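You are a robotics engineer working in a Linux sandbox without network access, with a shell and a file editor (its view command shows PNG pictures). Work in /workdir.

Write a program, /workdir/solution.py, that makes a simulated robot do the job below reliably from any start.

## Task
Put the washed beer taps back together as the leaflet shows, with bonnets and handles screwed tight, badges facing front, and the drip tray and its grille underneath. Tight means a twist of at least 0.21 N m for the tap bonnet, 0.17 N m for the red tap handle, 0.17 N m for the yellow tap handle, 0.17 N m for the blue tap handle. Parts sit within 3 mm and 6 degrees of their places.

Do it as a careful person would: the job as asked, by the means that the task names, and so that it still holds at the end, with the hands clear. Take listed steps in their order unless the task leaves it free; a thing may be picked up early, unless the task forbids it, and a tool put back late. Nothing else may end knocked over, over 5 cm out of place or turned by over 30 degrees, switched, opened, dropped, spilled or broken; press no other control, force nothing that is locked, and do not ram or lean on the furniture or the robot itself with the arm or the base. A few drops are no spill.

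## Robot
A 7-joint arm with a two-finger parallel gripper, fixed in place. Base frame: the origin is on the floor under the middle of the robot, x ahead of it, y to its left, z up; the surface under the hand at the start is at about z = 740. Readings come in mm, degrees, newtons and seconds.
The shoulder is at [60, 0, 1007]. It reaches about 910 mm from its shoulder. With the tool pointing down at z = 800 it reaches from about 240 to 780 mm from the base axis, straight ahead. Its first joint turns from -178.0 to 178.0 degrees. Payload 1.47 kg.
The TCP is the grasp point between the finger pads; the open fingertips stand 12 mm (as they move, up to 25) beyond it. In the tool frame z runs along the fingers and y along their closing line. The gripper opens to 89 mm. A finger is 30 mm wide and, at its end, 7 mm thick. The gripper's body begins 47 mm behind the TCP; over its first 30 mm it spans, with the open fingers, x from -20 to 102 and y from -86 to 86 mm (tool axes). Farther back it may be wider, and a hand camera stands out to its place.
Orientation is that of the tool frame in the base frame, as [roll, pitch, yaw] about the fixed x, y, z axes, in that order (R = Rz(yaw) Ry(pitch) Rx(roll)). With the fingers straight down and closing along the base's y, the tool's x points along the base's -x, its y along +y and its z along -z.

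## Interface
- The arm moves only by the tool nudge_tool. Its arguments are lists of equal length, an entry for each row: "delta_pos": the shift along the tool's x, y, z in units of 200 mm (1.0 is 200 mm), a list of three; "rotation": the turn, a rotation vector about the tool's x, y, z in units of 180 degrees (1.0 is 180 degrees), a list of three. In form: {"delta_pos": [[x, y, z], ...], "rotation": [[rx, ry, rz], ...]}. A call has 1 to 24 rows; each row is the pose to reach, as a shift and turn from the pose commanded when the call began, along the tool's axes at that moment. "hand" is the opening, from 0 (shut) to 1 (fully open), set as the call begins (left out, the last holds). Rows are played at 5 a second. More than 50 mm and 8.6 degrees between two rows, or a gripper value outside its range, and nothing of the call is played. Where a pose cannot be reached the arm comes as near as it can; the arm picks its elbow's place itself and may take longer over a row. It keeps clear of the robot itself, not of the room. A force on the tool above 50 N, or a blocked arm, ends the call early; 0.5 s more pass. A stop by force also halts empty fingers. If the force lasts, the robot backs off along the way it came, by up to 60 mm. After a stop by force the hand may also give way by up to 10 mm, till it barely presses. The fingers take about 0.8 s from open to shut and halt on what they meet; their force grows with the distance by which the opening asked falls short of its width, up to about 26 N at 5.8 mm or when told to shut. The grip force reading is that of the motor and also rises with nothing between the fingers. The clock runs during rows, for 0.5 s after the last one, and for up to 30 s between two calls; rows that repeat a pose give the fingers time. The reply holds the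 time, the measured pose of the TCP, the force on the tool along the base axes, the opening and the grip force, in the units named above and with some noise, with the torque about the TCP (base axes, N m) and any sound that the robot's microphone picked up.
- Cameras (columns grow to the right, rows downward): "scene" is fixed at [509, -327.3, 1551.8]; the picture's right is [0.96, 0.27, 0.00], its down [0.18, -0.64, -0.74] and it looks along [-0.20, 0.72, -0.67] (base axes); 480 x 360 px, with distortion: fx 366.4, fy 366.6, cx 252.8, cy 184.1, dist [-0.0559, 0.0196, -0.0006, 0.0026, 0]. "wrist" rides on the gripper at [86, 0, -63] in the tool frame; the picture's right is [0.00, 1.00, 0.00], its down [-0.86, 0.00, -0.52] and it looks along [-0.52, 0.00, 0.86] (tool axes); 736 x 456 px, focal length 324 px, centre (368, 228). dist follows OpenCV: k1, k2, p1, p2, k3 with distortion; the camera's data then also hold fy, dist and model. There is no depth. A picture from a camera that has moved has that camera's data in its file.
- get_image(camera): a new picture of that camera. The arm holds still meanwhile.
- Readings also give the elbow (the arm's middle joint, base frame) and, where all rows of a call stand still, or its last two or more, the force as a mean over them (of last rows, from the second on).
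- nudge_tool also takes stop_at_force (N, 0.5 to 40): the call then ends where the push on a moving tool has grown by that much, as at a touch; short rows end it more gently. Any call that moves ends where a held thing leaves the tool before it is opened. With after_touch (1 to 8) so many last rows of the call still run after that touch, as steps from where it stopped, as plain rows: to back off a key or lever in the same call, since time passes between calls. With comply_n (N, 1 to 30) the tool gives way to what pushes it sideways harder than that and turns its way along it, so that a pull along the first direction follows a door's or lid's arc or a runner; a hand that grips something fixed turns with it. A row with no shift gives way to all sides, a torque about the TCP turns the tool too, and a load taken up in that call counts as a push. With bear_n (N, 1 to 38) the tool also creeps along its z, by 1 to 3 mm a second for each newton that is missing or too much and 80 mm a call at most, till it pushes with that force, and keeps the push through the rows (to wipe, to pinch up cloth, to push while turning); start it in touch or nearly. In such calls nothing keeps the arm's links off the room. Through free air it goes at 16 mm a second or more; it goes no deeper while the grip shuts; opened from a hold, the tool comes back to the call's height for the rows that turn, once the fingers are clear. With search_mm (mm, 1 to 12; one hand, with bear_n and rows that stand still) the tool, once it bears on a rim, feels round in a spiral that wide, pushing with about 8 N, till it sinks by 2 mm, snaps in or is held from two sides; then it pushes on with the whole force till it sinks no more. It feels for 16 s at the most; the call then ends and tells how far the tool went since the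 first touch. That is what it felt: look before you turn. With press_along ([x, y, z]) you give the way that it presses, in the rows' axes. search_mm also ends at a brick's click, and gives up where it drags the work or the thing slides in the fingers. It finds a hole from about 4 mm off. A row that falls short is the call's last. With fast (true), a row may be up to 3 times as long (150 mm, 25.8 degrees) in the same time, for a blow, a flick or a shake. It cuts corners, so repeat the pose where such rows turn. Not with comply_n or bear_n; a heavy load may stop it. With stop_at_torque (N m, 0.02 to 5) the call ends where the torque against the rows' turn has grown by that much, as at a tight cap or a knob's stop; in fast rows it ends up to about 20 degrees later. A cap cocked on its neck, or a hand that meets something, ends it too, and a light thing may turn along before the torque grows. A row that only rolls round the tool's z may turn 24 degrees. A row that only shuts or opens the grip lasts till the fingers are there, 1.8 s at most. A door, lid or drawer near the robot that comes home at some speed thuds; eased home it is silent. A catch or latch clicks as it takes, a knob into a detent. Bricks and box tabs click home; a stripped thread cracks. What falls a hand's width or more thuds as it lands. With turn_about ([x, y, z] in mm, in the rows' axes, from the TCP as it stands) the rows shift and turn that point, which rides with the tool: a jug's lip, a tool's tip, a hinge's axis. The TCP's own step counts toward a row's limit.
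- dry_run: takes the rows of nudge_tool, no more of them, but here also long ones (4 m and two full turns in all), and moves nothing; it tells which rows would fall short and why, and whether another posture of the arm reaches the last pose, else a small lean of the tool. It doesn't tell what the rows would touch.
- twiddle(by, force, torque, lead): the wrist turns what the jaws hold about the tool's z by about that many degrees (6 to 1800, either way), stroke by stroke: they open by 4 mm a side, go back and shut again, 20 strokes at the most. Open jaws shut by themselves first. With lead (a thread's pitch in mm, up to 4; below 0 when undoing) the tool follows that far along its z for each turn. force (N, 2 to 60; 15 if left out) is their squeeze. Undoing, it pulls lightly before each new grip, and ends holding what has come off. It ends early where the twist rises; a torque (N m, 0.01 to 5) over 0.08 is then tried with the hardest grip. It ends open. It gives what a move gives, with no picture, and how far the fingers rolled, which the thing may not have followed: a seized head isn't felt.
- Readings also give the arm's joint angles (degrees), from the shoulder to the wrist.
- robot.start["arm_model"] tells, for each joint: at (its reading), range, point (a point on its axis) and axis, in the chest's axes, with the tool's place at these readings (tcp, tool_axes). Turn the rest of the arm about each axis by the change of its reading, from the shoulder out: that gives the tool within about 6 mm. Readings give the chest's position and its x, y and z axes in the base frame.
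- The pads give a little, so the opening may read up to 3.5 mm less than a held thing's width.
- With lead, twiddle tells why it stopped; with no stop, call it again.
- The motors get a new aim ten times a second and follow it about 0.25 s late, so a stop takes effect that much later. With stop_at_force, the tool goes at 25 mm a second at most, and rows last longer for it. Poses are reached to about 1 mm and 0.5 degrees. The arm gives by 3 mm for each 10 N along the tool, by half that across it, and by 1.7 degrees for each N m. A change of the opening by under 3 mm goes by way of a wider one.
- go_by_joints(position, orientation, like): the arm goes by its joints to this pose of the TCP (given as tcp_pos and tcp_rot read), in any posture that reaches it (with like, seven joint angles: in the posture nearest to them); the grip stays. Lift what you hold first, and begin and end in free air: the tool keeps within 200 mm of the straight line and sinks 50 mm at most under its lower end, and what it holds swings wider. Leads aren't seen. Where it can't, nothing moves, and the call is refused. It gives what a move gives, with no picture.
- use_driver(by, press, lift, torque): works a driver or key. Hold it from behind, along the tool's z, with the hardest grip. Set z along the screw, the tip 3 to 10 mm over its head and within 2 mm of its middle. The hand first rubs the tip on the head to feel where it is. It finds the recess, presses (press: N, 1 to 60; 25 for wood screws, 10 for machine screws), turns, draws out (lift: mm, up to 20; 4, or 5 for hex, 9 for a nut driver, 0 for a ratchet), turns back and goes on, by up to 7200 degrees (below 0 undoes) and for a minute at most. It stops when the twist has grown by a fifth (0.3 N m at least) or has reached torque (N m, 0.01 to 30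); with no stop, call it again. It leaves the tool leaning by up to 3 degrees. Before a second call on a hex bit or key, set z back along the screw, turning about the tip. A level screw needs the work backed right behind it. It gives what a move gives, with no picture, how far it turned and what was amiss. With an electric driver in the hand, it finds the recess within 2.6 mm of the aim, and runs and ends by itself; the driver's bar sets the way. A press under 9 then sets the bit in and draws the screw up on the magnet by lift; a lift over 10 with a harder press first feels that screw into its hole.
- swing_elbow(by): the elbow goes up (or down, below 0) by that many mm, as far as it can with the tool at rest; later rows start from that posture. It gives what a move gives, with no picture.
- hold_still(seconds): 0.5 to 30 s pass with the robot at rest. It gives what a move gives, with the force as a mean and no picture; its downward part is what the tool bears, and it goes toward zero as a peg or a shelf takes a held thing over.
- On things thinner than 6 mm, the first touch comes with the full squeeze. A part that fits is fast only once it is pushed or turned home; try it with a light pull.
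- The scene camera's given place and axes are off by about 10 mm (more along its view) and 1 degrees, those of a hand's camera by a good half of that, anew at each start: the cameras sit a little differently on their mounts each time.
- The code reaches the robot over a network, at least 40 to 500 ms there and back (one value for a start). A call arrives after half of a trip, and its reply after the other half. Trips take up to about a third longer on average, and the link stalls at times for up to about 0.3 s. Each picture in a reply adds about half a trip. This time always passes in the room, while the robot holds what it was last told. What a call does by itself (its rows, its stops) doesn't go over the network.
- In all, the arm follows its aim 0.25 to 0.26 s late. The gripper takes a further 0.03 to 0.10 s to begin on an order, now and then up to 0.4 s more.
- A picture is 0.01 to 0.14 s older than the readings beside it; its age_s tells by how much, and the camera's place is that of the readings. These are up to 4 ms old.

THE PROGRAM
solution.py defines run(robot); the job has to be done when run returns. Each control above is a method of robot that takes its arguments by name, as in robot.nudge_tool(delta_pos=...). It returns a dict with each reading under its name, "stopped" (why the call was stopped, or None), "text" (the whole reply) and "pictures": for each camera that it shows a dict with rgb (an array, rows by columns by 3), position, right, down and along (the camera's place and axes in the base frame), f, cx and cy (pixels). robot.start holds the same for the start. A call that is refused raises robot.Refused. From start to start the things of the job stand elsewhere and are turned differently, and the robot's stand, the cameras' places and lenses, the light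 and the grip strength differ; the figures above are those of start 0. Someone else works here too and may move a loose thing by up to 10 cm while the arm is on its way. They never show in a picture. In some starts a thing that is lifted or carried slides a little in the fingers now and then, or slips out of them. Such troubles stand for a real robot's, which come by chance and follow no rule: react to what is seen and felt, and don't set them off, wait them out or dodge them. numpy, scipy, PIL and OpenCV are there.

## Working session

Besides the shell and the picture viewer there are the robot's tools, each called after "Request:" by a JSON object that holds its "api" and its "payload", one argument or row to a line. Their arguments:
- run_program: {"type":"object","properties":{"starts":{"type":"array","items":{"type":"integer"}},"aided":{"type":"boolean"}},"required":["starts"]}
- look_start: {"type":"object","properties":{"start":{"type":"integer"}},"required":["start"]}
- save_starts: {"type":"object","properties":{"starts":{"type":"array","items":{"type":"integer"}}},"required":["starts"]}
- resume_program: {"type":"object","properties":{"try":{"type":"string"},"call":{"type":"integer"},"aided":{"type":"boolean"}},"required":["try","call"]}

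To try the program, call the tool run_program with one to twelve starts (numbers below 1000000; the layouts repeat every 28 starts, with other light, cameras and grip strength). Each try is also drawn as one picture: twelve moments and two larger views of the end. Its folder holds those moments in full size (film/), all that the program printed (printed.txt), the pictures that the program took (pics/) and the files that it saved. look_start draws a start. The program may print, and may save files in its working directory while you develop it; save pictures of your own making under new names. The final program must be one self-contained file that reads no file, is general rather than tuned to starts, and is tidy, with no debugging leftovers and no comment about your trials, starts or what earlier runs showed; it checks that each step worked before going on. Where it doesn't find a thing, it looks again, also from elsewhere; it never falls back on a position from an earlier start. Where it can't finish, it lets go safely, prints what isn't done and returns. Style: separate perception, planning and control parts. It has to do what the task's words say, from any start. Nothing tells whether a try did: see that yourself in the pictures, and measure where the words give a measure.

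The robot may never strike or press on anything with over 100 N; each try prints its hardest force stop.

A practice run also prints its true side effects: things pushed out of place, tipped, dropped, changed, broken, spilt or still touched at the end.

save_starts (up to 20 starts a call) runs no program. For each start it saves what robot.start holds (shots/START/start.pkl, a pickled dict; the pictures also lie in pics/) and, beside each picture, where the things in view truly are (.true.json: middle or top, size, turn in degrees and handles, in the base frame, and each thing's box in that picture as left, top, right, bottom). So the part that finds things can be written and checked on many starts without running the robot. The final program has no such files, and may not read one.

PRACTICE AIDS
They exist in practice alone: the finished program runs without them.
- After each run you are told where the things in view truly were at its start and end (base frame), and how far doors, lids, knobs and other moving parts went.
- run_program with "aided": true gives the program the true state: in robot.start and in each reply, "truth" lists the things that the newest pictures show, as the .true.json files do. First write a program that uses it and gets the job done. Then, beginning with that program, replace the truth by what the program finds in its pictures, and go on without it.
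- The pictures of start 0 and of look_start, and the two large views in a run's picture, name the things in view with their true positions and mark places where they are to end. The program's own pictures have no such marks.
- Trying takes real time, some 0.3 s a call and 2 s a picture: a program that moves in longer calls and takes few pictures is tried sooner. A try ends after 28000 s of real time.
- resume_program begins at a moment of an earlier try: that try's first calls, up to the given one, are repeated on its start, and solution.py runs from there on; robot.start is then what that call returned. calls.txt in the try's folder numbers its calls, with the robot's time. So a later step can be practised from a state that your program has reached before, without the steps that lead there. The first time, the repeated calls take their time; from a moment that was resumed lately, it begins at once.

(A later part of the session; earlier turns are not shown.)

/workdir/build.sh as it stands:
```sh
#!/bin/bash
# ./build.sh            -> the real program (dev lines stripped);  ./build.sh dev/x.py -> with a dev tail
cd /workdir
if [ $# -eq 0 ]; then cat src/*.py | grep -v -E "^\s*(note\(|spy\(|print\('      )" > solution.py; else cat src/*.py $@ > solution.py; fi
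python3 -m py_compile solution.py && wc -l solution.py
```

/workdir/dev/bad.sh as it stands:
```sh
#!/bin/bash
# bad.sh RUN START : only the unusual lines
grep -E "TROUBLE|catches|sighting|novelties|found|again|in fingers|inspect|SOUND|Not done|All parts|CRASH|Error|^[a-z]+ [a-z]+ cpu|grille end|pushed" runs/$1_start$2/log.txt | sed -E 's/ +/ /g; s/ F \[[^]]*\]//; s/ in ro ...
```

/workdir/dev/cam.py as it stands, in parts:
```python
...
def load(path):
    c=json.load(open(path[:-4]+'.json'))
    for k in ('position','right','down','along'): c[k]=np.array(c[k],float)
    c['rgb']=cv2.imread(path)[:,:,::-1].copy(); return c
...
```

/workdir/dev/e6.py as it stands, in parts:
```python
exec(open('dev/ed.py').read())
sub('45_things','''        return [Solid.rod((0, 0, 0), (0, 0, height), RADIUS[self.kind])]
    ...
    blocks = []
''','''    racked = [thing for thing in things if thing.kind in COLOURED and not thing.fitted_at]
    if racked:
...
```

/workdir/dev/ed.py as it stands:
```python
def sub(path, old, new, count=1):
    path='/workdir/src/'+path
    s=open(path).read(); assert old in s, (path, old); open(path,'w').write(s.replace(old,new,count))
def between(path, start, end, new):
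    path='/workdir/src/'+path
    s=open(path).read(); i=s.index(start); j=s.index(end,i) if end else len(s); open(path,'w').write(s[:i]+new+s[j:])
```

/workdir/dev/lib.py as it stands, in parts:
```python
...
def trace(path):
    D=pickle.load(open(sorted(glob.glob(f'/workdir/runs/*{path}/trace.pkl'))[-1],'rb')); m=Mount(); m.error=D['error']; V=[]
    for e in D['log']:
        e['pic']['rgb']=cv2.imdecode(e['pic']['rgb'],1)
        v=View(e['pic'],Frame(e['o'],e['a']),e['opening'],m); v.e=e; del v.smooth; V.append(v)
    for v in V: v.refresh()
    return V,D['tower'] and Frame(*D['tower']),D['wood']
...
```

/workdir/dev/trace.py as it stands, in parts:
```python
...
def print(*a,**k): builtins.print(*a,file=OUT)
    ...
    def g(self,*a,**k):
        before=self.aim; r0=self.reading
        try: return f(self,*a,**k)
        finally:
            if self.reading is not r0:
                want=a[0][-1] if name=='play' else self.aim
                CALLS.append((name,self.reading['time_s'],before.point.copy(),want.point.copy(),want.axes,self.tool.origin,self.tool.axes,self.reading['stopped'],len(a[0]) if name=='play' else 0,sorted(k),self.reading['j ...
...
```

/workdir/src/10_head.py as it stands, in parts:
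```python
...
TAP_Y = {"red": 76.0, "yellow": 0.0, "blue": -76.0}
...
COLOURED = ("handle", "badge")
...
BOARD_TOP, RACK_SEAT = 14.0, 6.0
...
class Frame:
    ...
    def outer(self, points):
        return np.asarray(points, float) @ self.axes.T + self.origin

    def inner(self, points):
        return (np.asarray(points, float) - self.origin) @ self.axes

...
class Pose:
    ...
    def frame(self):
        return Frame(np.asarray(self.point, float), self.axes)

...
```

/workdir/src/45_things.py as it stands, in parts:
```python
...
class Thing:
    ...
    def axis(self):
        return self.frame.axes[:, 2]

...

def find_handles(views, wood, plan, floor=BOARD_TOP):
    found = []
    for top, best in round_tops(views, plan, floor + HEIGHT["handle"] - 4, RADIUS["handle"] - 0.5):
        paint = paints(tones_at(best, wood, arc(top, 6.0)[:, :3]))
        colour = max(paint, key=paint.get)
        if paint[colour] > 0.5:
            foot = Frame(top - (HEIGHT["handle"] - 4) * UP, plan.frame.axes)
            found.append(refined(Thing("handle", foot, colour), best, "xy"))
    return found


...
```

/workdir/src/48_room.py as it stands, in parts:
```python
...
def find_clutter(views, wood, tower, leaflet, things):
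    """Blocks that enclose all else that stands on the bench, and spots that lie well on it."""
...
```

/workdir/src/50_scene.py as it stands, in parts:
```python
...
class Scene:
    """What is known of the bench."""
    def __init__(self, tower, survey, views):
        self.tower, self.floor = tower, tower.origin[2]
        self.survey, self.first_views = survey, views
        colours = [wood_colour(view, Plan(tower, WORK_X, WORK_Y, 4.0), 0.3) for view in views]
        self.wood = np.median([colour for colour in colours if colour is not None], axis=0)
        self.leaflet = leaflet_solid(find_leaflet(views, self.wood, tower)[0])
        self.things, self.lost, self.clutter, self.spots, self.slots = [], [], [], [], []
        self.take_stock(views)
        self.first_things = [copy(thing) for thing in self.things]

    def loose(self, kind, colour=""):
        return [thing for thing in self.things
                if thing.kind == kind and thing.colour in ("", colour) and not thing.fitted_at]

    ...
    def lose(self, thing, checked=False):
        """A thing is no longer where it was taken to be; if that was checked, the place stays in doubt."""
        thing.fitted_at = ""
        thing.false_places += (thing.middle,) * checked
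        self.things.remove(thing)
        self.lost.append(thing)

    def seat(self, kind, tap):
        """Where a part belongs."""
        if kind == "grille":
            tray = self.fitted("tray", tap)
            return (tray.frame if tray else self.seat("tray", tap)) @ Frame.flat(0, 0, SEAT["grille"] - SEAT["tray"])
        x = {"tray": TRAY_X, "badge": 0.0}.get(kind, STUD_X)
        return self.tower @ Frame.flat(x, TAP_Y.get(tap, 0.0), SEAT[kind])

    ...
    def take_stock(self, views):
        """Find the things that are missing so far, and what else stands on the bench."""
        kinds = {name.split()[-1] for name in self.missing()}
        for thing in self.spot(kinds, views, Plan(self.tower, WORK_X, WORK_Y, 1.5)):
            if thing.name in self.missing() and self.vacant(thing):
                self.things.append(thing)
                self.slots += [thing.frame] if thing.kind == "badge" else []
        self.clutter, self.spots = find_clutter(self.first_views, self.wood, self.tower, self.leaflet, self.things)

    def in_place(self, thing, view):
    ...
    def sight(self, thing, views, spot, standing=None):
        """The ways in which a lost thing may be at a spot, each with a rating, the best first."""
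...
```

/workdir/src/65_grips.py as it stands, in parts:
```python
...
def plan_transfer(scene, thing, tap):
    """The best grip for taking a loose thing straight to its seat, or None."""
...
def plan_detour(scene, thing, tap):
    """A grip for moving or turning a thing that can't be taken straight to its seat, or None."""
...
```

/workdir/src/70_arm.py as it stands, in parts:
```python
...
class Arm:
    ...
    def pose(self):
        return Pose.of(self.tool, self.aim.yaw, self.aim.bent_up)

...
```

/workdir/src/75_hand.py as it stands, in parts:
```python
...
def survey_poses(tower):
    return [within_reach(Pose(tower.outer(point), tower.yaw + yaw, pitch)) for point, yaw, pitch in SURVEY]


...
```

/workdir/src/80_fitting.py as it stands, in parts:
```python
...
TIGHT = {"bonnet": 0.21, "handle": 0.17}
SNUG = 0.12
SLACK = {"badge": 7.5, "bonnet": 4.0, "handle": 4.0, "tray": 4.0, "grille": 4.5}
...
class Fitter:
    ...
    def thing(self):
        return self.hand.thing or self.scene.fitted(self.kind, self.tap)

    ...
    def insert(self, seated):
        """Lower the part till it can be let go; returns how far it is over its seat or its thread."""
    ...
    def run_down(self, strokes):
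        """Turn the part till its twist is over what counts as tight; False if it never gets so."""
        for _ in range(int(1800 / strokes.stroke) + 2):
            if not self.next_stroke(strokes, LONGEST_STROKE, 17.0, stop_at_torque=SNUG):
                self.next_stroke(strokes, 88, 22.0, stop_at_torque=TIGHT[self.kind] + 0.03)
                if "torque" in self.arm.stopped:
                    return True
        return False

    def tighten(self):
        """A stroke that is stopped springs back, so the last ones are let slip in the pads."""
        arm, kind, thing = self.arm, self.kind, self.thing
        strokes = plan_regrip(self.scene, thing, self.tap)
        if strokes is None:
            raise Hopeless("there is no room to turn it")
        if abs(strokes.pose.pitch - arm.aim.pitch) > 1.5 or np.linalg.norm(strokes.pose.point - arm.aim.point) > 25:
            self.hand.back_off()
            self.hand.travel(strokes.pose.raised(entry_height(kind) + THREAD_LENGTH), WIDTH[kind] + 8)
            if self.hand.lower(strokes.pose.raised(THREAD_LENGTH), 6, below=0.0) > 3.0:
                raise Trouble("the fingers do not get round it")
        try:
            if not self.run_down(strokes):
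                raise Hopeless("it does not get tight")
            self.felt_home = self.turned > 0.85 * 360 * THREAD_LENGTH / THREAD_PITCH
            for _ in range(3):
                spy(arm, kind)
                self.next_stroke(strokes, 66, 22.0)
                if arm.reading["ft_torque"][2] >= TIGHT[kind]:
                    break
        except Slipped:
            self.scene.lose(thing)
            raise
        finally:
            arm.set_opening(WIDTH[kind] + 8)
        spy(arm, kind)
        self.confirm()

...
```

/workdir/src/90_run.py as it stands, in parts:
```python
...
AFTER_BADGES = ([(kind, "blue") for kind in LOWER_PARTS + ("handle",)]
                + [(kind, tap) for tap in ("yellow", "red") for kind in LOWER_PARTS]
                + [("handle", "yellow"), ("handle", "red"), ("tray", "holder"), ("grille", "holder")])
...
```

```bash
cd /workdir; sed -i "s/sub('\([0-9a-z_]*\)',/sub('\1.py',/" dev/e6.py; python3 dev/e6.py; cat > dev/e7.py <<'E'
exec(open('dev/ed.py').read())
sub('45_things.py','floor=BOARD_TOP','floor=RACK_TOP["handle"]')
sub('48_room.py','if thing.kind in COLOURED and not thing.fitted_at]','if thing.kind in COLOURED and not (thing.fitted_at or thing.lying)]')
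sub('50_scene.py','self.things, self.lost, self.clutter, self.spots, self.slots = [], [], [], [], []','self.things, self.first_things, self.lost, self.clutter, self.spots, self.slots = [], [], [], [], [], []')
sub('50_scene.py','''        self.clutter, self.spots = find_clutter(self.first_views, self.wood, self.tower, self.leaflet, self.things)
''','''        self.clutter, self.spots = find_clutter(self.first_views, self.wood, self.tower, self.leaflet, self.first_things + self.things)
''')
E
python3 dev/e7.py; grep -n "def ramp" -A4 src/*.py
cat > dev/p52.py <<'E'
import sys; sys.path.insert(0,'dev')
from lib import *
import lib,builtins
V,T,wood=trace('034_start159'); k=next(i for i,v in enumerate(V) if T.inner(v.eye)[2]<430)
S=Scene(T,survey_poses(T),V[k:k+10])
for kind,tap in [('badge',c) for c in TAP_Y]+AFTER_BADGES[:-3]:
    t=S.loose(kind,tap)[0]; t.frame=S.seat(kind,tap); t.fitted_at=tap
h=S.loose('handle','red')[0]; S.lose(h)
last=T.outer((-149.7,75.8,0))
for f,r in S.sight(h,V[63:66],last): print('close',f and T.inner(f.middle),r)
for f,r in S.sight(h,V[63:79],T.outer((-128.2,142.8,0))): print('wide',f and (T.inner(f.middle),f.axis@T.axes),r); h.frame=f.frame
S.things.append(h)
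t=time.time(); g=plan_transfer(S,h,'red'); print('transfer',g and (T.inner(g.pose.point),g.pose.pitch,g.pose.yaw-T.yaw,g.cost),time.time()-t)
t=time.time(); g=plan_detour(S,h,'red'); print('detour',g and (T.inner(g.pose.point),g.pose.pitch,g.pose.yaw-T.yaw,g.cost),time.time()-t)
for c in S.clutter:
    o=T.inner(c.frame.origin)
    if np.linalg.norm(o[:2]-(-128,130))<70: print(o,c.half)
E
python3 dev/p52.py
```

```text
src/20_views.py:173:def ramp(value, low, high):
src/20_views.py-174-    return np.clip((value - low) / (high - low), 0.0, 1.0).astype(np.float32)
src/20_views.py-175-
src/20_views.py-176-
close None 0.45507246
wide (array([-128.67,  129.59,   19.97]), array([0.99, 0.  , 0.13])) 0.54309285
transfer None 0.8471553325653076
detour (array([-114.99,  129.62,   46.29]), np.float64(-54.999999999999986), np.float64(-179.87308131709705), np.float64(10.083471882783805)) 1.8320798873901367
[-191.19  150.97   21.  ] [4. 4. 7.]
[-97.4 160.   21. ] [4. 4. 7.]
[-180.   142.5    7. ] [13.   5.5  7. ]
[-105.  145.    7.] [3. 3. 7.]
[-87.5 145.    7. ] [15.5  3.   7. ]
[-67.5 145.    7. ] [5.5 3.  7. ]
[-180.   162.5    7. ] [13.  15.5  7. ]
[-110.   162.5    7. ] [ 8.  15.5  7. ]
[-87.5 162.5   7. ] [15.5 15.5  7. ]
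[-107.5  180.     7. ] [5.5 3.  7. ]
[-87.5 180.    7. ] [15.5  3.   7. ]
```

```bash
cd /workdir; cat src/70_arm.py; for s in 155 156 157 158 160 162 164 165 167 170 176; do echo "== $s"; awk '/^(bonnet|handle) /{if(l)print l; l=$1" "$2":"; on=1; next} /^(washer|seal|collar|tray|grille|badge) /{on=0} on&&/ \+ /{for(i=1;i<=NF;i++) if($i=="Tz") l=l" "$5"/"$(i+1)(($0~/torque/)?"*":""); g=$(NF)} END{print l}' runs/034_start$s/log.txt | sed -E 's/( 1[0-9][0-9]\/-?0.0[0-9]*)+//' ; grep -m1 "holds" runs/034_start$s/log.txt | sed 's/.*Tz//'; done
```

```text
# ======================================================================================
# Control: the arm
# ======================================================================================

ROW_SHIFT, ROW_TURN, ROW_ROLL, MOST_ROWS = 48.0, 8.2, 22.0, 24


class Trouble(Exception):
    """A step did not go as it should."""


class Slipped(Trouble):
    """What the hand held is no longer in it; tool is where the tool last was with it."""

    def __init__(self, tool):
        super().__init__("it slipped out of the fingers")
        self.tool = tool


class NoWay(Trouble):
    """No clear way leads to a pose."""


class Strained(Trouble):
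    """The arm has got into a posture from which it does not reach."""


class Hopeless(Trouble):
    """Trying again would not help."""


class Drift:
    """Rows count from the pose last commanded, which is only roughly known after a stop.

    This is a Kalman filter for that pose, fed with the readings at the ends of free moves.
    """
    AFTER_STOP, PER_MOVE, READING = (np.diag(np.repeat(spreads, 3)) ** 2 for spreads in ((1.0, 0.2), (0.15, 0.0), (1.0, 0.15)))

    def __init__(self):
        self.doubt = self.AFTER_STOP

    def corrected(self, aim, shift, tool):
        carry = np.eye(6)
        carry[:3, 3:] = np.radians(np.cross(shift, np.eye(3)))
        doubt = carry @ self.doubt @ carry.T + self.PER_MOVE
        gain = doubt @ np.linalg.inv(doubt + self.READING)
        change = gain @ np.append(tool.origin - aim.point, turn_vector(tool.axes @ aim.axes.T))
        self.doubt = doubt - gain @ doubt
        return Pose.of(Frame(aim.point + change[:3], turn_by(change[3:]) @ aim.axes), aim.yaw, aim.bent_up)


class Arm:
    """Moves the tool through poses in the base frame and takes pictures."""

    def __init__(self, robot):
        self.robot = robot
        self.mount = Mount()
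        self.reading = robot.start
        self.aim, self.drift = Pose.of(self.tool, 0.0), Drift()
        self.load_width = 0.0

    @property
    def tool(self):
        axes = Rotation.from_euler("xyz", self.reading["tcp_rot"], degrees=True).as_matrix()
        return Frame(np.array(self.reading["tcp_pos"], float), axes)

    @property
    def pose(self):
        return Pose.of(self.tool, self.aim.yaw, self.aim.bent_up)

    @property
    def opening(self):
        return float(self.reading["opening"])

    @property
    def force(self):
        return np.array(self.reading["force"], float)

    @property
    def stopped(self):
        """Why the last call ended early, if it did."""
        return self.reading["stopped"] or ""

    def play(self, poses, opening=None, **options):
        """Run one call through these poses; True if it got to their end."""
        start = self.aim.frame
        rows = [start.inverse() @ pose.frame for pose in poses]
        if opening is not None:
            options["hand"] = float(np.clip(opening / FULL_OPENING, 0.0, 1.0))
        reply = self.robot.nudge_tool(delta_pos=[(row.origin / 200).tolist() for row in rows],
                                      rotation=[(turn_vector(row.axes) / 180).tolist() for row in rows],
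                                      **options)
        self.reading, self.aim = reply, poses[-1]
        done = not self.stopped and "out of reach" not in reply["text"]
        return self.check(done, start)

    def check(self, arrived, start):
        """Take note of where a call has left the tool, and of whether its load is still there."""
        if not arrived:
            self.aim, self.drift = self.pose, Drift()
        just_now = "left the tool" in self.stopped
        if just_now or self.load_width and self.opening < self.load_width / 2:
            self.load_width = 0.0
            raise Slipped(self.tool if just_now else start)
        return arrived

    def rows_to(self, start, end, step):
        """Poses on the straight way between two poses, with a soft start and end."""
        shift = np.linalg.norm(end.point - start.point)
        lean = np.hypot(end.pitch - start.pitch, end.roll - start.roll)
        turn = abs(end.yaw - start.yaw)
        upright = max(abs(start.pitch), abs(start.roll), lean, shift) < 0.01
        length = max(shift / step, turn / ROW_ROLL if upright else (turn + lean) / ROW_TURN)
        ease = [0.3, 0.65] if length > 1.5 and step > 15 else []
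        steps = np.array(ease + [1.0] * max(1, int(np.ceil(length - 2 * sum(ease)))) + ease[::-1])
        return [start.towards(end, share) for share in np.cumsum(steps) / steps.sum()]

    def go(self, *waypoints, step=ROW_SHIFT, rest=1, opening=None, **options):
        """Go straight from waypoint to waypoint; True if nothing stopped the tool."""
        rows = []
        for waypoint in waypoints:
            rows += self.rows_to(rows[-1] if rows else self.aim, waypoint, step)
        rows += [waypoints[-1]] * rest
        while rows:
            count = sum(1 for _ in takewhile(lambda row: abs(row.yaw - self.aim.yaw) < 170, rows[:MOST_ROWS]))
            shift = rows[count - 1].point - self.aim.point
            if not self.play(rows[:count], opening, **options):
                return False
            if np.linalg.norm(shift) > 2.0 and np.linalg.norm(self.tool.origin - self.aim.point) < 12.0:
                self.aim = self.drift.corrected(self.aim, shift, self.tool)
            rows, opening = rows[count:], None
        return True

    def move(self, *waypoints, **options):
        """Like go, for ways that ought to be free."""
        if not self.go(*waypoints, **options):
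            miss = np.linalg.norm(self.pose.point - waypoints[-1].point)
            if self.stopped:
                raise Trouble(f"a move was stopped {miss:.0f} mm short: {self.stopped}")
            if miss > 4.0:
                raise Strained(f"a move ended {miss:.0f} mm short")

    def set_opening(self, opening):
        self.play([self.aim] * 2, opening)
        return self.opening

    def raise_elbow(self):
        """Bring the elbow back over the line from the shoulder to the wrist, if it has strayed."""
        side = heading(azimuth(Posture.of(self.aim).wrist) + 90)
        if abs((np.array(self.reading["elbow"]) - SHOULDER) @ side) > 45:
            self.reading = self.robot.swing_elbow(by=150)

    def jump(self, pose):
        """Go by the joints to a pose in free air."""
        angles = Rotation.from_matrix(pose.axes).as_euler("xyz", degrees=True)
        self.reading = self.robot.go_by_joints(position=pose.point.tolist(), orientation=angles.tolist(),
                                               like=[float(angle) for angle in Posture.of(pose).joints])
        self.aim, self.drift = pose, Drift()
        miss = pose.frame.inverse() @ self.tool
        self.check(np.linalg.norm(miss.origin) < 3.0 and np.linalg.norm(turn_vector(miss.axes)) < 1.5, self.tool)

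    def look(self):
        picture = self.robot.get_image(camera="wrist")["pictures"]["wrist"]
        return View(picture, self.tool, self.opening, self.mount)


== 155
bonnet blue: 28/-0.09* 3/-0.22* 66/0.0 66/0.06 66/0.1
handle blue: 5/-0.08* 12/-0.09* 66/0.46
bonnet yellow: 32/-0.09* 14/-0.39* 66/0.19 66/0.05 66/0.23
bonnet red: 38/-0.1* 28/-0.19* 66/0.38
handle yellow:* 9/-0.1* 66/0.45
handle red: 80/0.02 80/-0.05 80/-0.03 80/0.0 80/-0.02 80/0.01 80/-0.02 80/-0.02 80/-0.02 80/0.04 80/0.03 80/-0.02 80/-0.01 44/-0.07* 6/-0.09* 66/0.37
 0.02 w 57.9 27.8 
== 156
bonnet blue: 41/-0.03* 15/-0.07* 66/0.06 66/0.1 66/0.17
handle blue: 6/-0.05* 8/-0.13* 66/0.29
bonnet yellow:* 31/0.05* 66/0.26
bonnet red: 1/-0.03* 24/-0.21* 66/0.29
handle yellow: 4/0.0* 12/-0.05* 66/0.27
handle red: 106/-0.1* 8/-0.18* 66/0.2
 -0.01 w 58.0 27.9 
== 157
bonnet blue: 41/-0.14* 24/-0.29* 66/0.26
handle blue: 180/0.1 5/-0.06* 9/-0.01* 66/0.36
bonnet yellow:* 24/-0.04* 66/0.24
bonnet red: 42/-0.11* 23/-0.26* 66/0.25
handle yellow: 180/0.1 4/-0.06* 10/-0.09* 66/0.25
handle red: 106/-0.17* 4/-0.08* 66/0.34
 0.02 w 58.1 27.2 
== 158
bonnet blue: 36/-0.11* 18/-0.1* 66/0.23
handle blue: 5/-0.01* 12/-0.08* 66/0.23
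bonnet yellow:* 17/-0.01* 66/0.06 66/0.19 66/0.09
bonnet red: 31/0.05* 0/-0.03* 66/0.28
handle yellow: 6/-0.07* 3/-0.06* 66/0.19
handle red: 7/-0.04* 13/-0.04* 66/0.18
 -0.02 w 57.7 27.7 
== 160
bonnet blue: 41/-0.05* 40/0.01* 66/0.08 66/0.08 66/-0.08
handle blue: 3/-0.04* 9/-0.13* 66/0.23
bonnet yellow: 50/0.03 50/-0.01 50/0.01 50/0.06 50/-0.05 50/0.03 50/0.0 50/0.02 50/-0.04 50/-0.03 50/0.03 50/0.05 50/-0.03 50/-0.01 50/0.03 50/0.0 50/0.01 50/0.01 50/0.04 50/0.04 50/-0.02 48/-0.1* 26/0.15* 50/-0.01 50/-0.02 50/0.05
bonnet red:* 24/0.01* 66/0.17 66/0.02 66/0.29
handle yellow: 4/-0.08* 11/-0.12* 66/0.2
handle red: 86/-0.05* 10/-0.03* 66/0.28
 0.02 w 58.1 27.3 
== 162
bonnet blue:* 26/-0.07* 66/0.18 66/0.2 66/0.24
handle blue: 6/-0.08* 11/-0.09* 66/0.28
bonnet yellow:* 22/0.02* 66/0.19 66/0.11 66/0.25
bonnet red: 80/-0.06 38/0.06* 33/-0.16* 66/0.13 66/0.06 66/0.18
handle yellow: 6/-0.09* 5/0.01* 66/0.14 66/0.17
handle red: 5/-0.01* 16/-0.05* 66/0.24
 0.02 w 58.1 27.7 
== 164
bonnet blue: 47/-0.07* 30/0.06* 66/0.39
handle blue: 3/-0.02* 11/-0.09* 66/0.39
bonnet yellow:
bonnet yellow: 90/0.0* 27/-0.16* 66/0.28
bonnet red: 105/0.21* 19/-0.2* 66/0.24
handle yellow: 5/-0.09* 8/-0.1* 66/0.35
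handle red: 7/-0.11* 6/-0.15* 66/0.31
 0.01 w 58.0 27.8 
== 165
bonnet blue: 123/-0.11* 14/0.02* 66/0.0 66/0.04 66/0.0
handle blue: 7/-0.09* 5/-0.15* 66/0.12 66/0.23
bonnet yellow: 27/-0.13* 3/-0.03* 66/0.25
bonnet red: 38/-0.1* 39/-0.08* 66/-0.09 66/-0.01 66/0.0
handle yellow: 5/-0.06* 6/-0.08* 66/0.23
handle red: 5/-0.07* 8/0.01* 66/0.21
 -0.01 w 57.5 24.3 
== 167
bonnet blue:* 34/-0.05* 66/0.26
handle blue: 5/-0.11* 12/-0.06* 66/0.26
bonnet yellow: 104/-0.15* 28/-0.06* 66/0.25
bonnet red:* 13/-0.2* 66/0.09 66/0.07 66/0.12
handle yellow: 5/-0.04* 3/-0.08* 66/0.16 66/0.23
handle red: 6/-0.1* 8/-0.07* 66/0.2
 0.01 w 58.0 27.6 
== 170
bonnet blue: 40/-0.03* 18/-0.07* 66/0.06 66/0.11 66/0.12
handle blue: 5/-0.08* 6/-0.09* 66/0.22
bonnet yellow: 98/-0.06* 20/-0.2* 66/0.25
bonnet red:* 1/-0.08* 66/0.25
handle yellow: 180/0.11 6/-0.05* 8/-0.05* 66/0.27
handle red: 5/-0.02* 10/-0.09* 66/0.33
 0.0 w 58.0 26.6 
== 176
bonnet blue: 40/-0.07* 32/-0.22* 66/0.2 66/0.32
handle blue: 5/-0.05* 9/-0.13* 66/0.33
bonnet yellow: 50/-0.04 51/-0.06* 1/-0.08* 66/0.31
bonnet red:* 20/-0.09* 66/0.23
handle yellow: 70/-0.01 55/-0.07* 14/-0.14* 66/0.35
handle red:* 12/-0.15* 66/0.32
 0.0 w 57.9 27.0 
```

```bash
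cd /workdir; cat > dev/p53.py <<'E'
import sys; sys.path.insert(0,'dev')
from lib import *
V,T,wood=trace('034_start165')
for k,v in enumerate(V):
    if v.e['tag'].split()[0:1] in (['bonnet'],['handle'],['collar']):
        print(k,v.e['tag'],round(v.e['t']),len(v.e['truth']),[(t['name'][-8:],t['centre'][2],t['yaw']) for t in v.e['truth'] if 'bonnet' in t['name'] or 'handle' in t['name']])
print([t['name'] for t in V[-1].e['truth']])
E
python3 dev/p53.py; ls dev; grep -l twiddle dev/*.py
```

```text
22 bonnet blue 220 16 [('p bonnet', 755.0, 150.0), ('p handle', 796.0, 134.0)]
23 bonnet blue 231 16 [('p bonnet', 755.0, 150.0), ('p handle', 796.0, 134.0)]
24 bonnet blue 301 16 [('p bonnet', 755.0, 150.0), ('p handle', 796.0, 134.0)]
25 bonnet blue 304 16 [('p bonnet', 755.0, 150.0), ('p handle', 796.0, 134.0)]
26 bonnet blue 308 16 [('p bonnet', 755.0, 150.0), ('p handle', 796.0, 134.0)]
27 bonnet blue 315 16 [('p bonnet', 755.0, 150.0), ('p handle', 796.0, 134.0)]
28 collar blue 324 16 [('p bonnet', 755.0, 150.0), ('p handle', 796.0, 134.0)]
29 collar blue 334 16 [('p bonnet', 755.0, 150.0), ('p handle', 796.0, 134.0)]
30 handle blue 349 16 [('p bonnet', 755.0, 150.0), ('p handle', 796.0, 134.0)]
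31 handle blue 359 16 [('p bonnet', 755.0, 150.0), ('p handle', 796.0, 134.0)]
32 handle blue 411 16 [('p bonnet', 755.0, 150.0), ('p handle', 796.0, 134.0)]
33 handle blue 415 16 [('p bonnet', 755.0, 150.0), ('p handle', 796.0, 134.0)]
34 handle blue 421 16 [('p bonnet', 755.0, 150.0), ('p handle', 796.0, 134.0)]
39 bonnet yellow 500 16 [('p bonnet', 755.0, 150.0), ('p handle', 796.0, 134.0)]
40 bonnet yellow 515 16 [('p bonnet', 755.0, 150.0), ('p handle', 796.0, 134.0)]
41 bonnet yellow 571 16 [('p bonnet', 755.0, 150.0), ('p handle', 796.0, 134.0)]
42 bonnet yellow 576 16 [('p bonnet', 755.0, 150.0), ('p handle', 796.0, 134.0)]
43 collar yellow 586 16 [('p bonnet', 755.0, 150.0), ('p handle', 796.0, 134.0)]
44 collar yellow 599 16 [('p bonnet', 755.0, 150.0), ('p handle', 796.0, 134.0)]
49 bonnet red 676 16 [('p bonnet', 755.0, 150.0), ('p handle', 796.0, 134.0)]
50 bonnet red 692 16 [('p bonnet', 1029.0, -82.0), ('p handle', 796.0, 134.0)]
51 bonnet red 764 16 [('p bonnet', 956.0, -94.0), ('p handle', 796.0, 134.0)]
52 bonnet red 769 16 [('p bonnet', 956.0, -96.0), ('p handle', 796.0, 134.0)]
53 bonnet red 773 16 [('p bonnet', 956.0, -97.0), ('p handle', 796.0, 134.0)]
54 bonnet red 779 16 [('p bonnet', 956.0, -97.0), ('p handle', 796.0, 134.0)]
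55 collar red 793 16 [('p bonnet', 956.0, -97.0), ('p handle', 796.0, 134.0)]
56 collar red 808 16 [('p bonnet', 956.0, -97.0), ('p handle', 796.0, 134.0)]
57 handle yellow 824 16 [('p bonnet', 956.0, -97.0), ('p handle', 796.0, 134.0)]
58 handle yellow 836 16 [('p bonnet', 956.0, -97.0), ('p handle', 796.0, 134.0)]
59 handle yellow 887 16 [('p bonnet', 956.0, -97.0), ('p handle', 796.0, 134.0)]
60 handle yellow 892 16 [('p bonnet', 956.0, -97.0), ('p handle', 796.0, 134.0)]
61 handle red 900 16 [('p bonnet', 956.0, -97.0), ('p handle', 796.0, 134.0)]
62 handle red 911 16 [('p bonnet', 956.0, -97.0), ('p handle', 1056.0, 152.0)]
63 handle red 961 16 [('p bonnet', 956.0, -97.0), ('p handle', 1025.0, 154.0)]
64 handle red 967 16 [('p bonnet', 956.0, -97.0), ('p handle', 1025.0, 135.0)]
['ball washer', 'seal ring', 'brass collar', 'red badge', 'ball washer', 'seal ring', 'brass collar', 'yellow badge', 'ball washer', 'seal ring', 'brass collar', 'blue badge', 'drip tray', 'drip grille', 'tap bonnet', 'red tap handle']
bad.sh
base.py
brief.sh
cache
cal.py
cam.py
common.py
e6.py
e7.py
ed.py
geo.py
lib.py
p1.py
p10.py
p11.py
p12.py
p13.py
p14.py
p15.py
p2.py
p20.py
p21.py
p22.py
p23.py
p24.py
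p25.py
p26.py
p27.py
p28.py
p29.py
p3.py
p30.py
p31.py
p32.py
p33.py
p34.py
p35.py
p36.py
p37.py
p38.py
p39.py
p4.py
p40.py
p41.py
p42.py
p43.py
p44.py
p45.py
p46.py
p47.py
p48.py
p49.py
p5.py
p50.py
p51.py
p52.py
p53.py
p6.py
p7.py
p8.py
p9.py
q1.py
q2.py
q3.py
run_survey.py
short.py
t1.py
t10.py
t11.py
t12.py
t13.py
t2.py
t3.py
t4.py
t5.py
t6.py
t7.py
t8.py
t9.py
trace.py
v1.py
x1.py
x2.py
x3.py
x4.npy
x4.py
x5.py
x6.py
x7.py
x8.py
dev/x1.py
dev/x2.py
```

```bash
cd /workdir; cat > dev/p54.py <<'E'
import sys,glob,pickle
for f in sorted(glob.glob('runs/03[234]_start*/trace.pkl')):
    D=pickle.load(open(f,'rb')); out={}
    for e in D['log']:
        for t in e['truth'] or []:
            for n,z in (('tap bonnet',956),('red tap handle',1025)):
                if t['name']==n and abs(t['centre'][2]-z)<1.5: out.setdefault(n,[]).append((e['tag'],int(t['yaw'])))
    s=f[5:17]
    for n,l in out.items():
        tag=l[0][0]; y=[a for t,a in l if t==tag]+[l[-1][1]]
        s+=f'  {n[-6:]} '+' '.join(str((a-y[-1]+180)%360-180) for a in y).ljust(18)
    print(s)
E
python3 dev/p54.py
```

```text
032_start1/t  bonnet 24 0 0              handle 10 0 0            
032_start112  bonnet 1 0 0               handle 17 0 0            
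032_start121  bonnet 2 1 1 0 0           handle 14 1 1 0 0        
032_start124  bonnet 3 0 0               handle 19 0 0            
032_start135  bonnet 1 0                 handle 15 1 1 0 0        
032_start138  bonnet 3 1 0 0 0           handle 13 0 0            
032_start21/  bonnet 4 3 0 0 0         
032_start4/t
033_start142  bonnet 3 2 0 0           
033_start143  bonnet 5 3 2 0 0           handle 12 0 0            
033_start145  bonnet 3 1 0               handle 14 0 0            
033_start146  bonnet 3 1 0               handle 13 2 1 0 0        
033_start147  bonnet 4 2 0 0 0           handle 8 0 0             
033_start148  bonnet 2 1 1 0 0           handle 13 0 0            
033_start150  bonnet 1 0 0               handle 14 0 0            
033_start151  bonnet 3 1 1 0             handle 6 2 0 0           
033_start153  bonnet 1 0 0               handle 24 1 1 0 0        
033_start154  bonnet 5 0 0               handle 13 0 0            
034_start155  bonnet 6 1 0 0 0           handle 17 0 0            
034_start156  bonnet 2 0 0               handle 2 0 0             
034_start157  bonnet 2 0 0               handle 19 0 0            
034_start158  bonnet 0 0 0               handle 14 0 0            
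034_start159  bonnet 5 1 0 0 0         
034_start160  bonnet 2 2 1 0 0           handle 15 0 0            
034_start162  bonnet 1 1 1 0 0           handle 16 0 0            
034_start164  bonnet 118 116 0           handle 11 0 0            
034_start165  bonnet 3 1 0 0 0           handle 19 0 0            
034_start167  bonnet -37 -38 0           handle 17 0 0            
034_start170  bonnet 0 0                 handle 11 0 0            
034_start176  bonnet 2 0 0               handle 9 0 0             
```

```bash
cd /workdir; cat > dev/p55.py <<'E'
import sys,glob,pickle
for f in ('runs/034_start164/trace.pkl','runs/034_start167/trace.pkl'):
    D=pickle.load(open(f,'rb')); last=None
    for k,e in enumerate(D['log']):
        l=[(t['centre'],t['yaw']) for t in e['truth'] or [] if t['name']=='tap bonnet']
        if l!=last: print(k,e['tag'],l); last=l
E
python3 dev/p55.py; sed -n 1,80p dev/x2.py
```

```text
0  [([347.0, 318.0, 755.0], 136.0), ([423.0, 379.0, 755.0], 109.0)]
1  [([347.0, 318.0, 755.0], 136.0)]
5  [([347.0, 318.0, 755.0], 136.0), ([423.0, 379.0, 755.0], 109.0)]
7  [([347.0, 318.0, 755.0], 136.0)]
10  [([347.0, 318.0, 755.0], 136.0), ([423.0, 379.0, 755.0], 109.0)]
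12 badge red [([347.0, 318.0, 755.0], 136.0)]
14 badge blue [([347.0, 318.0, 755.0], 136.0), ([423.0, 379.0, 755.0], 109.0)]
15 badge blue [([347.0, 318.0, 755.0], 136.0)]
18 washer blue [([347.0, 318.0, 755.0], 136.0), ([423.0, 379.0, 755.0], 109.0)]
28 handle blue [([347.0, 318.0, 755.0], 136.0)]
29 handle blue [([347.0, 318.0, 755.0], 136.0), ([423.0, 379.0, 755.0], 109.0)]
46 bonnet yellow [([349.0, 318.0, 755.0], 140.0), ([423.0, 379.0, 755.0], 109.0)]
49 bonnet yellow [([349.0, 318.0, 755.0], 140.0)]
50 bonnet yellow [([349.0, 318.0, 755.0], 140.0), ([423.0, 379.0, 755.0], 109.0)]
51 bonnet yellow [([272.0, 505.0, 1032.0], -92.0), ([423.0, 379.0, 755.0], 109.0)]
52 bonnet yellow [([274.0, 508.0, 956.0], -106.0), ([423.0, 379.0, 755.0], 109.0)]
53 bonnet yellow [([274.0, 508.0, 956.0], -108.0), ([423.0, 379.0, 755.0], 109.0)]
55 collar yellow [([274.0, 508.0, 956.0], -108.0)]
56 washer red [([274.0, 508.0, 956.0], -108.0), ([423.0, 379.0, 755.0], 109.0)]
65 bonnet red [([274.0, 508.0, 956.0], -108.0)]
67 bonnet red [([274.0, 508.0, 956.0], -108.0), ([221.0, 561.0, 956.0], 136.0)]
68 collar red [([274.0, 508.0, 956.0], -108.0)]
70 handle yellow [([274.0, 508.0, 956.0], -108.0), ([221.0, 561.0, 956.0], 136.0)]
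71 handle yellow [([274.0, 508.0, 956.0], -108.0)]
73 handle yellow [([274.0, 508.0, 956.0], -109.0)]
74 handle red [([274.0, 508.0, 956.0], -109.0), ([221.0, 561.0, 956.0], 136.0)]
75 handle red [([274.0, 508.0, 956.0], -109.0)]
78 tray holder [([274.0, 508.0, 956.0], -109.0), ([221.0, 561.0, 956.0], 136.0)]
0  [([362.0, -289.0, 755.0], 40.0), ([419.0, -382.0, 755.0], 64.0)]
1  [([362.0, -289.0, 755.0], 40.0)]
3  [([362.0, -289.0, 755.0], 40.0), ([419.0, -382.0, 755.0], 64.0)]
6  [([362.0, -289.0, 755.0], 40.0)]
8  [([362.0, -289.0, 755.0], 40.0), ([419.0, -382.0, 755.0], 64.0)]
9  [([362.0, -289.0, 755.0], 40.0)]
11 badge red [([362.0, -289.0, 755.0], 40.0), ([419.0, -382.0, 755.0], 64.0)]
12 badge red [([362.0, -289.0, 755.0], 40.0)]
13 badge blue [([362.0, -289.0, 755.0], 40.0), ([419.0, -382.0, 755.0], 64.0)]
14 badge blue [([362.0, -289.0, 755.0], 40.0)]
15 badge yellow [([362.0, -289.0, 755.0], 40.0), ([419.0, -382.0, 755.0], 64.0)]
16 badge yellow [([362.0, -289.0, 755.0], 40.0)]
17 washer blue [([362.0, -289.0, 755.0], 40.0), ([419.0, -382.0, 755.0], 64.0)]
27 handle blue [([362.0, -289.0, 755.0], 40.0)]
28 handle blue [([362.0, -289.0, 755.0], 40.0), ([419.0, -382.0, 755.0], 64.0)]
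36 bonnet yellow [([542.0, -239.0, 1027.0], 113.0), ([419.0, -382.0, 755.0], 64.0)]
37 bonnet yellow [([543.0, -239.0, 956.0], 102.0)]
38 bonnet yellow [([543.0, -239.0, 956.0], 101.0), ([419.0, -382.0, 755.0], 64.0)]
42 washer red [([543.0, -239.0, 956.0], 101.0)]
50 bonnet red [([543.0, -239.0, 956.0], 101.0), ([419.0, -382.0, 755.0], 64.0)]
51 bonnet red [([543.0, -239.0, 956.0], 101.0)]
56 collar red [([543.0, -239.0, 956.0], 101.0), ([597.0, -185.0, 956.0], 139.0)]
def run(robot):
    try: go(robot)
    finally: dump()
def go(robot):
    arm=Arm(robot); logged(arm); arm.aim=Pose.of(arm.tool,-200); arm.reading=robot.hold_still(seconds=0.5)
    def show(tag):
        arm.look('s'); r=arm.reading
        print(tag,'yaw %.1f'%arm.pose.yaw,arm.pose.point,r['ft_torque'],r['force'],r['opening'],r['grasp_force'],[(t['centre'],t['yaw'],t['tilt']) for t in arm.truth if t['name']=='tap bonnet' and t['centre'][2]>900])
    show('start')
    arm.set_opening(38); arm.move(replace(arm.aim,yaw=-90))
    for tq in (0.25,0.3,0.4):
        r=robot.twiddle(by=60,force=60,torque=tq,lead=1.5); arm.take_reply(r); print(r['text'].splitlines()[-3:]); show(f'tw {tq}')
        arm.move(replace(arm.aim,yaw=-90))
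    for dz in (0,-8):
        arm.move(replace(arm.aim,yaw=-90).raised(dz)); arm.settle(Pose(np.array([553.15,88.8,arm.aim.point[2]]),-90)); arm.set_opening(0); show('grip')
        out=[]
        for k in range(12):
            arm.play([replace(arm.aim,yaw=arm.aim.yaw-3)]*3); r=arm.reading; out.append((r['ft_torque'][2],r['opening']))
        print(out); show('end'); arm.set_opening(38)
```

```bash
cd /workdir; for s in 155 156 157 158 160 162 164 165 167 170 176; do echo "== $s"; dev/bad.sh 034 $s 110 | grep -v -E "pushed|All parts" | sed -E 's/ w [0-9.]+ [0-9.]+//; s/ cpu [0-9]+//' | tr '\n' '|' | cut -c1-1500; echo; done
```

```text
== 155
seal blue| [22] 190s catches at 35.4 off [ 0.5 -0. ] turn 0|collar red| again [ 0.3 -0.5 0. ] 0.72|tray holder|grille holder| [74] 1000s grille end at 2.4| [74] 1009s grille end at 2.4|

== 156
badge red| [14] 97s catches at 10.9 off [0. 0.3] turn 0| [14] 100s catches at 10.5 off [0.1 0.5] turn 0| [14] 104s catches at 10.6 off [0.6 0.5] turn 0| [14] 107s catches at 10.7 off [-0.4 1.3] turn 0| [14] 110s catches at 11.8 off [-0.5 -0.4] turn 0| [14] 113s catches at 11.1 off [ 0. -0.1] turn 3|tray holder|grille holder| [67] 1069s grille end at 1.4| [67] 1081s grille end at 1.5|

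== 157
bonnet yellow| [38] 553s catches at 24.5 off [-0.4 0. ] turn 0| [38] 556s catches at 24.4 off [-0.6 0.1] turn 0| [38] 560s catches at 24.9 off [ 0. -0.] turn 0| [38] 564s catches at 27.0 off [ 2.1 -0. ] turn 0| [38] 568s catches at 27.0 off [0.6 2.7] turn 0|seal red| [46] 737s catches at 36.4 off [-0.1 -0.3] turn 0|tray holder| in fingers ((2.0), (0.0)) 0.45 0.47|grille holder| [65] 1174s grille end at 1.5| [65] 1185s grille end at 1.3|

== 158
badge blue| [15] 123s catches at 9.8 off [0.9 0.1] turn 0|badge yellow| [17] 156s catches at 10.0 off [0.1 0.8] turn 0|washer yellow| again [ 0.2 -0.4 0. ] 0.76|tray holder| in fingers ((2.0), (0.0)) 0.29 0.50| [67] 992s catches at 4.9 off [-1.2 -0.3] turn 0| [67] 996s catches at 5.1 off [-1.1 -0.6] turn 0| [67] 1000s catches at 5.0 off [0.2 0.2] turn 0| [67] 1004s catches at 4.9 off [ 1.8 -0.6] turn 0|grille holder| [70] 1061s grille end at 1.2| [70] 1071s grille end at 1.4|

== 160
seal blue| [22] 203s catches at 35.8 off [ 0.9 -0.2] turn 0|tray holder| in fingers ((1.0), (0.0)) 0.49 0.49|grille holder| [71] 1099s grille end at 1.2| [71] 1109s grille end at 1.5|

== 162
seal blue| [21] 214s catches at 36.4 off [ 0.8 -0.5] turn 0| [21] 217s catches at 36.2 off [1.1 0.1] turn 0|bonnet blue| [23] 252s catches at 24.5 off [ 1.3 -0.1] turn 0|seal yellow| [37] 502s catches at 36.6 off [ 0.7 -0.3] turn 0|bonnet red| [51] 731s catches at 24.3 off [1.1 0.8] turn 0|tray holder|grille holder| [71] 1099s grille end at 1.3| [71] 1110s grille end at 1.2|

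== 164
washer blue| [20] 184s catches at 47.5 off [-1.4 -0.9] turn 0|washer yellow| [33] 445s TROUBLE it slipped out of the fingers at [-242.5 -220. 55.3]| sighting (([-243.4, -220. , 4.6]), ([0., 0., 1.]), True) 0.98| [37] 460s found [-243.4 -220. 4.6] axis [0. 0. 1.] |washer yellow| again [-0.1 -0. 0. ] 0.90|bonnet yellow| [46] 564s TROUBLE it slipped out of the fingers at [-154.2 -185.1 74.9]| sighting (([-152.1, -187.2, 14.4]), ([0., 0., 1.]), True) 0.88| [50] 583s found [-152.1 -187.2 14.4] axis [0. 0. 1.] |seal red| again [0.9 0.5 0. ] 0.90| [64] 839s inspect by pinch 18.8 |tray holder|grille holder| [83] 1202s grille end at -0.2| [83] 1211s grille end at -0.3|

== 165
seal blue| [22] 204s catches at 35.9 off [0.6 0.7] turn 0|seal yellow| [39] 485s inspect by pinch 18.7 |tray holder|grille holder| [70] 1041s grille end at 2.1| [70] 1052s grille end at 1.8|

== 167
badge blue| [15] 118s catches at 9.8 off [-0.1 0. ] turn 0|washer blue| [19] 174s catches at 46.4 off [0.4 0.2] turn 0|seal blue| [21] 207s catches at 36.9 off [0.4 0.2] turn 0| [21] 210s catches at 36.4 off [ 0.3 -0.1] turn 0| [21] 212s catches at 36.3 off [-0.2 0. ] turn 0| [21] 215s catches at 38.0 off [2. 0.2] turn 0| [21] 218s catches at 36.0 off [-0.5 0.3] turn 0| [21] 221s catches at 35.3 off [-0.4 0. ] turn 0| [21] 224s catches at 37.8 off [0.2 2.9] turn 0| [21] 227s catches at 38.1 off [1.4 1.7] turn 0| [21] 230s catches at 37.8 off [1.1 4.3] turn 0| [21] 232s catches at 37.6 off [-2.4 0.7] turn 0| [21] 236s catches at 35.4 off [-0. 0.4] turn 0| [21] 238s catches at 37.8 off [3.1 3.4] turn 0| [21] 242s catches at 37.8 off [1.2 5.3] turn 0| [21] 244s catches at 37.8 off [-2.2 5. ] turn 0| [21] 247s catches at 38.3 off [-3.1 3.3] turn 0| [21] 250s catches at 35.4 off [-1.4 -0.4] turn 0| [21] 253s catches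 at 36.7 off [-2.2 -1.1] turn 0| [21] 256s catches at 36.0 off [ 0.3 -0.7] turn 0| [21] 259s catches at 38.2 off [3.7 0.7] turn 0| [21] 262s catches at 35.1 off [-0.2 -0.3] turn 0| [21] 283s inspect by pinch 18.8 |seal yellow| [35] 532s catches at 36.4 off [0.5 1. ] turn 0| [35] 535s catches at 36.1 off [0.8 0.8] turn 0|seal red| [44] 697s TROUBLE the fingers met something on their way down to it at [87.1 0.6 30.4]| sighting (([89.7, 15.3, 3.8]), ([0., 0., 1.]), True) 1.08| [48] 729s found [89.7 15.3 3.8] axis [0. 0. 1.] |seal red| [50] 768s catches at 35.8 off [-0.2 -0

== 170
badge red| [14] 102s catches at 11.0 off [0.7 0.7] turn 0| [14] 105s catches at 10.8 off [0.8 0.5] turn 0|tray holder|grille holder| [67] 1127s grille end at 1.2| [67] 1136s grille end at 1.3|

== 176
badge red| [14] 98s catches at 11.2 off [0.2 0.4] turn 0|badge yellow| [18] 159s catches at 10.4 off [0.1 0.8] turn 0| [18] 162s catches at 10.2 off [0.3 1.3] turn 0| [18] 166s catches at 10.0 off [-0. 0.8] turn 0| [18] 169s catches at 10.1 off [-0.1 1.9] turn 0| [18] 173s catches at 12.8 off [ 0.3 -2.2] turn 0| [18] 176s catches at 10.9 off [ 0.7 -0.2] turn 3|collar blue| again [0.6 5.1 0. ] 0.17| [31] 365s TROUBLE it is no longer where it was at [-151.3 -351.3 175.6] | sighting (([ -85.6, -346. , 6.6]), ([0., 0., 1.]), True) 0.96| [35] 381s found [ -85.6 -346. 6.6] axis [0. 0. 1.] |seal red| [54] 717s TROUBLE it slipped out of the fingers at [-215.6 -119.7 214. ]| sighting None 0.42| sighting (([-193.5, -289.6, 4.2]), ([0., 0., 1.]), True) 1.00| [68] 787s found [-193.5 -289.6 4.2] axis [0. 0. 1.] |collar red| in fingers ((3.0), (-6.000000000000001)) 0.32 0.89| [77] 944s catches at 24.3 off [0.1 1. ] turn 0| [77] 948s catches at 22.2 off [-0. -0.5] turn 0| [77] 971s inspect by pinch 18.6 |handle yellow|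 in fingers ((0.0), (-4.5)) 0.34 0.82| [80] 1013s catches at 11.5 off [0.8 0.2] turn 0|tray holder| again [ 0.5 -0.1 0. ] 0.71|grille holder| [95] 1285s grille end at -0.5| [95] 1294s grille end at -0.6|
```

```bash
cd /workdir; cat > dev/e8.py <<'E'
exec(open('dev/ed.py').read())
sub('80_fitting.py','if arm.reading["ft_torque"][2] >= TIGHT[kind]:','if arm.reading["ft_torque"][2] >= TIGHT[kind] + MARGIN:')
sub('80_fitting.py','stop_at_torque=TIGHT[self.kind] + 0.03','stop_at_torque=TIGHT[self.kind] + MARGIN')
sub('80_fitting.py','SNUG = 0.12','SNUG, MARGIN = 0.12, 0.03')
E
python3 dev/e8.py; ./build.sh; grep -n -E "note\(|spy\(|print\(" solution.py; python3 -m pyflakes solution.py 2>&1 | head
```

```text
2632 solution.py
235:    def note(self, stated, tool):
255:        mount.note(self.stated, tool)
2623:        print(f"Nothing is done: {problem}.")
2630:        print(f"Not done: the {kind} ({tap}), because {reason}.")
2632:        print("All parts are in place, and the bonnets and handles are tight.")
python3.13: No module named pyflakes
```

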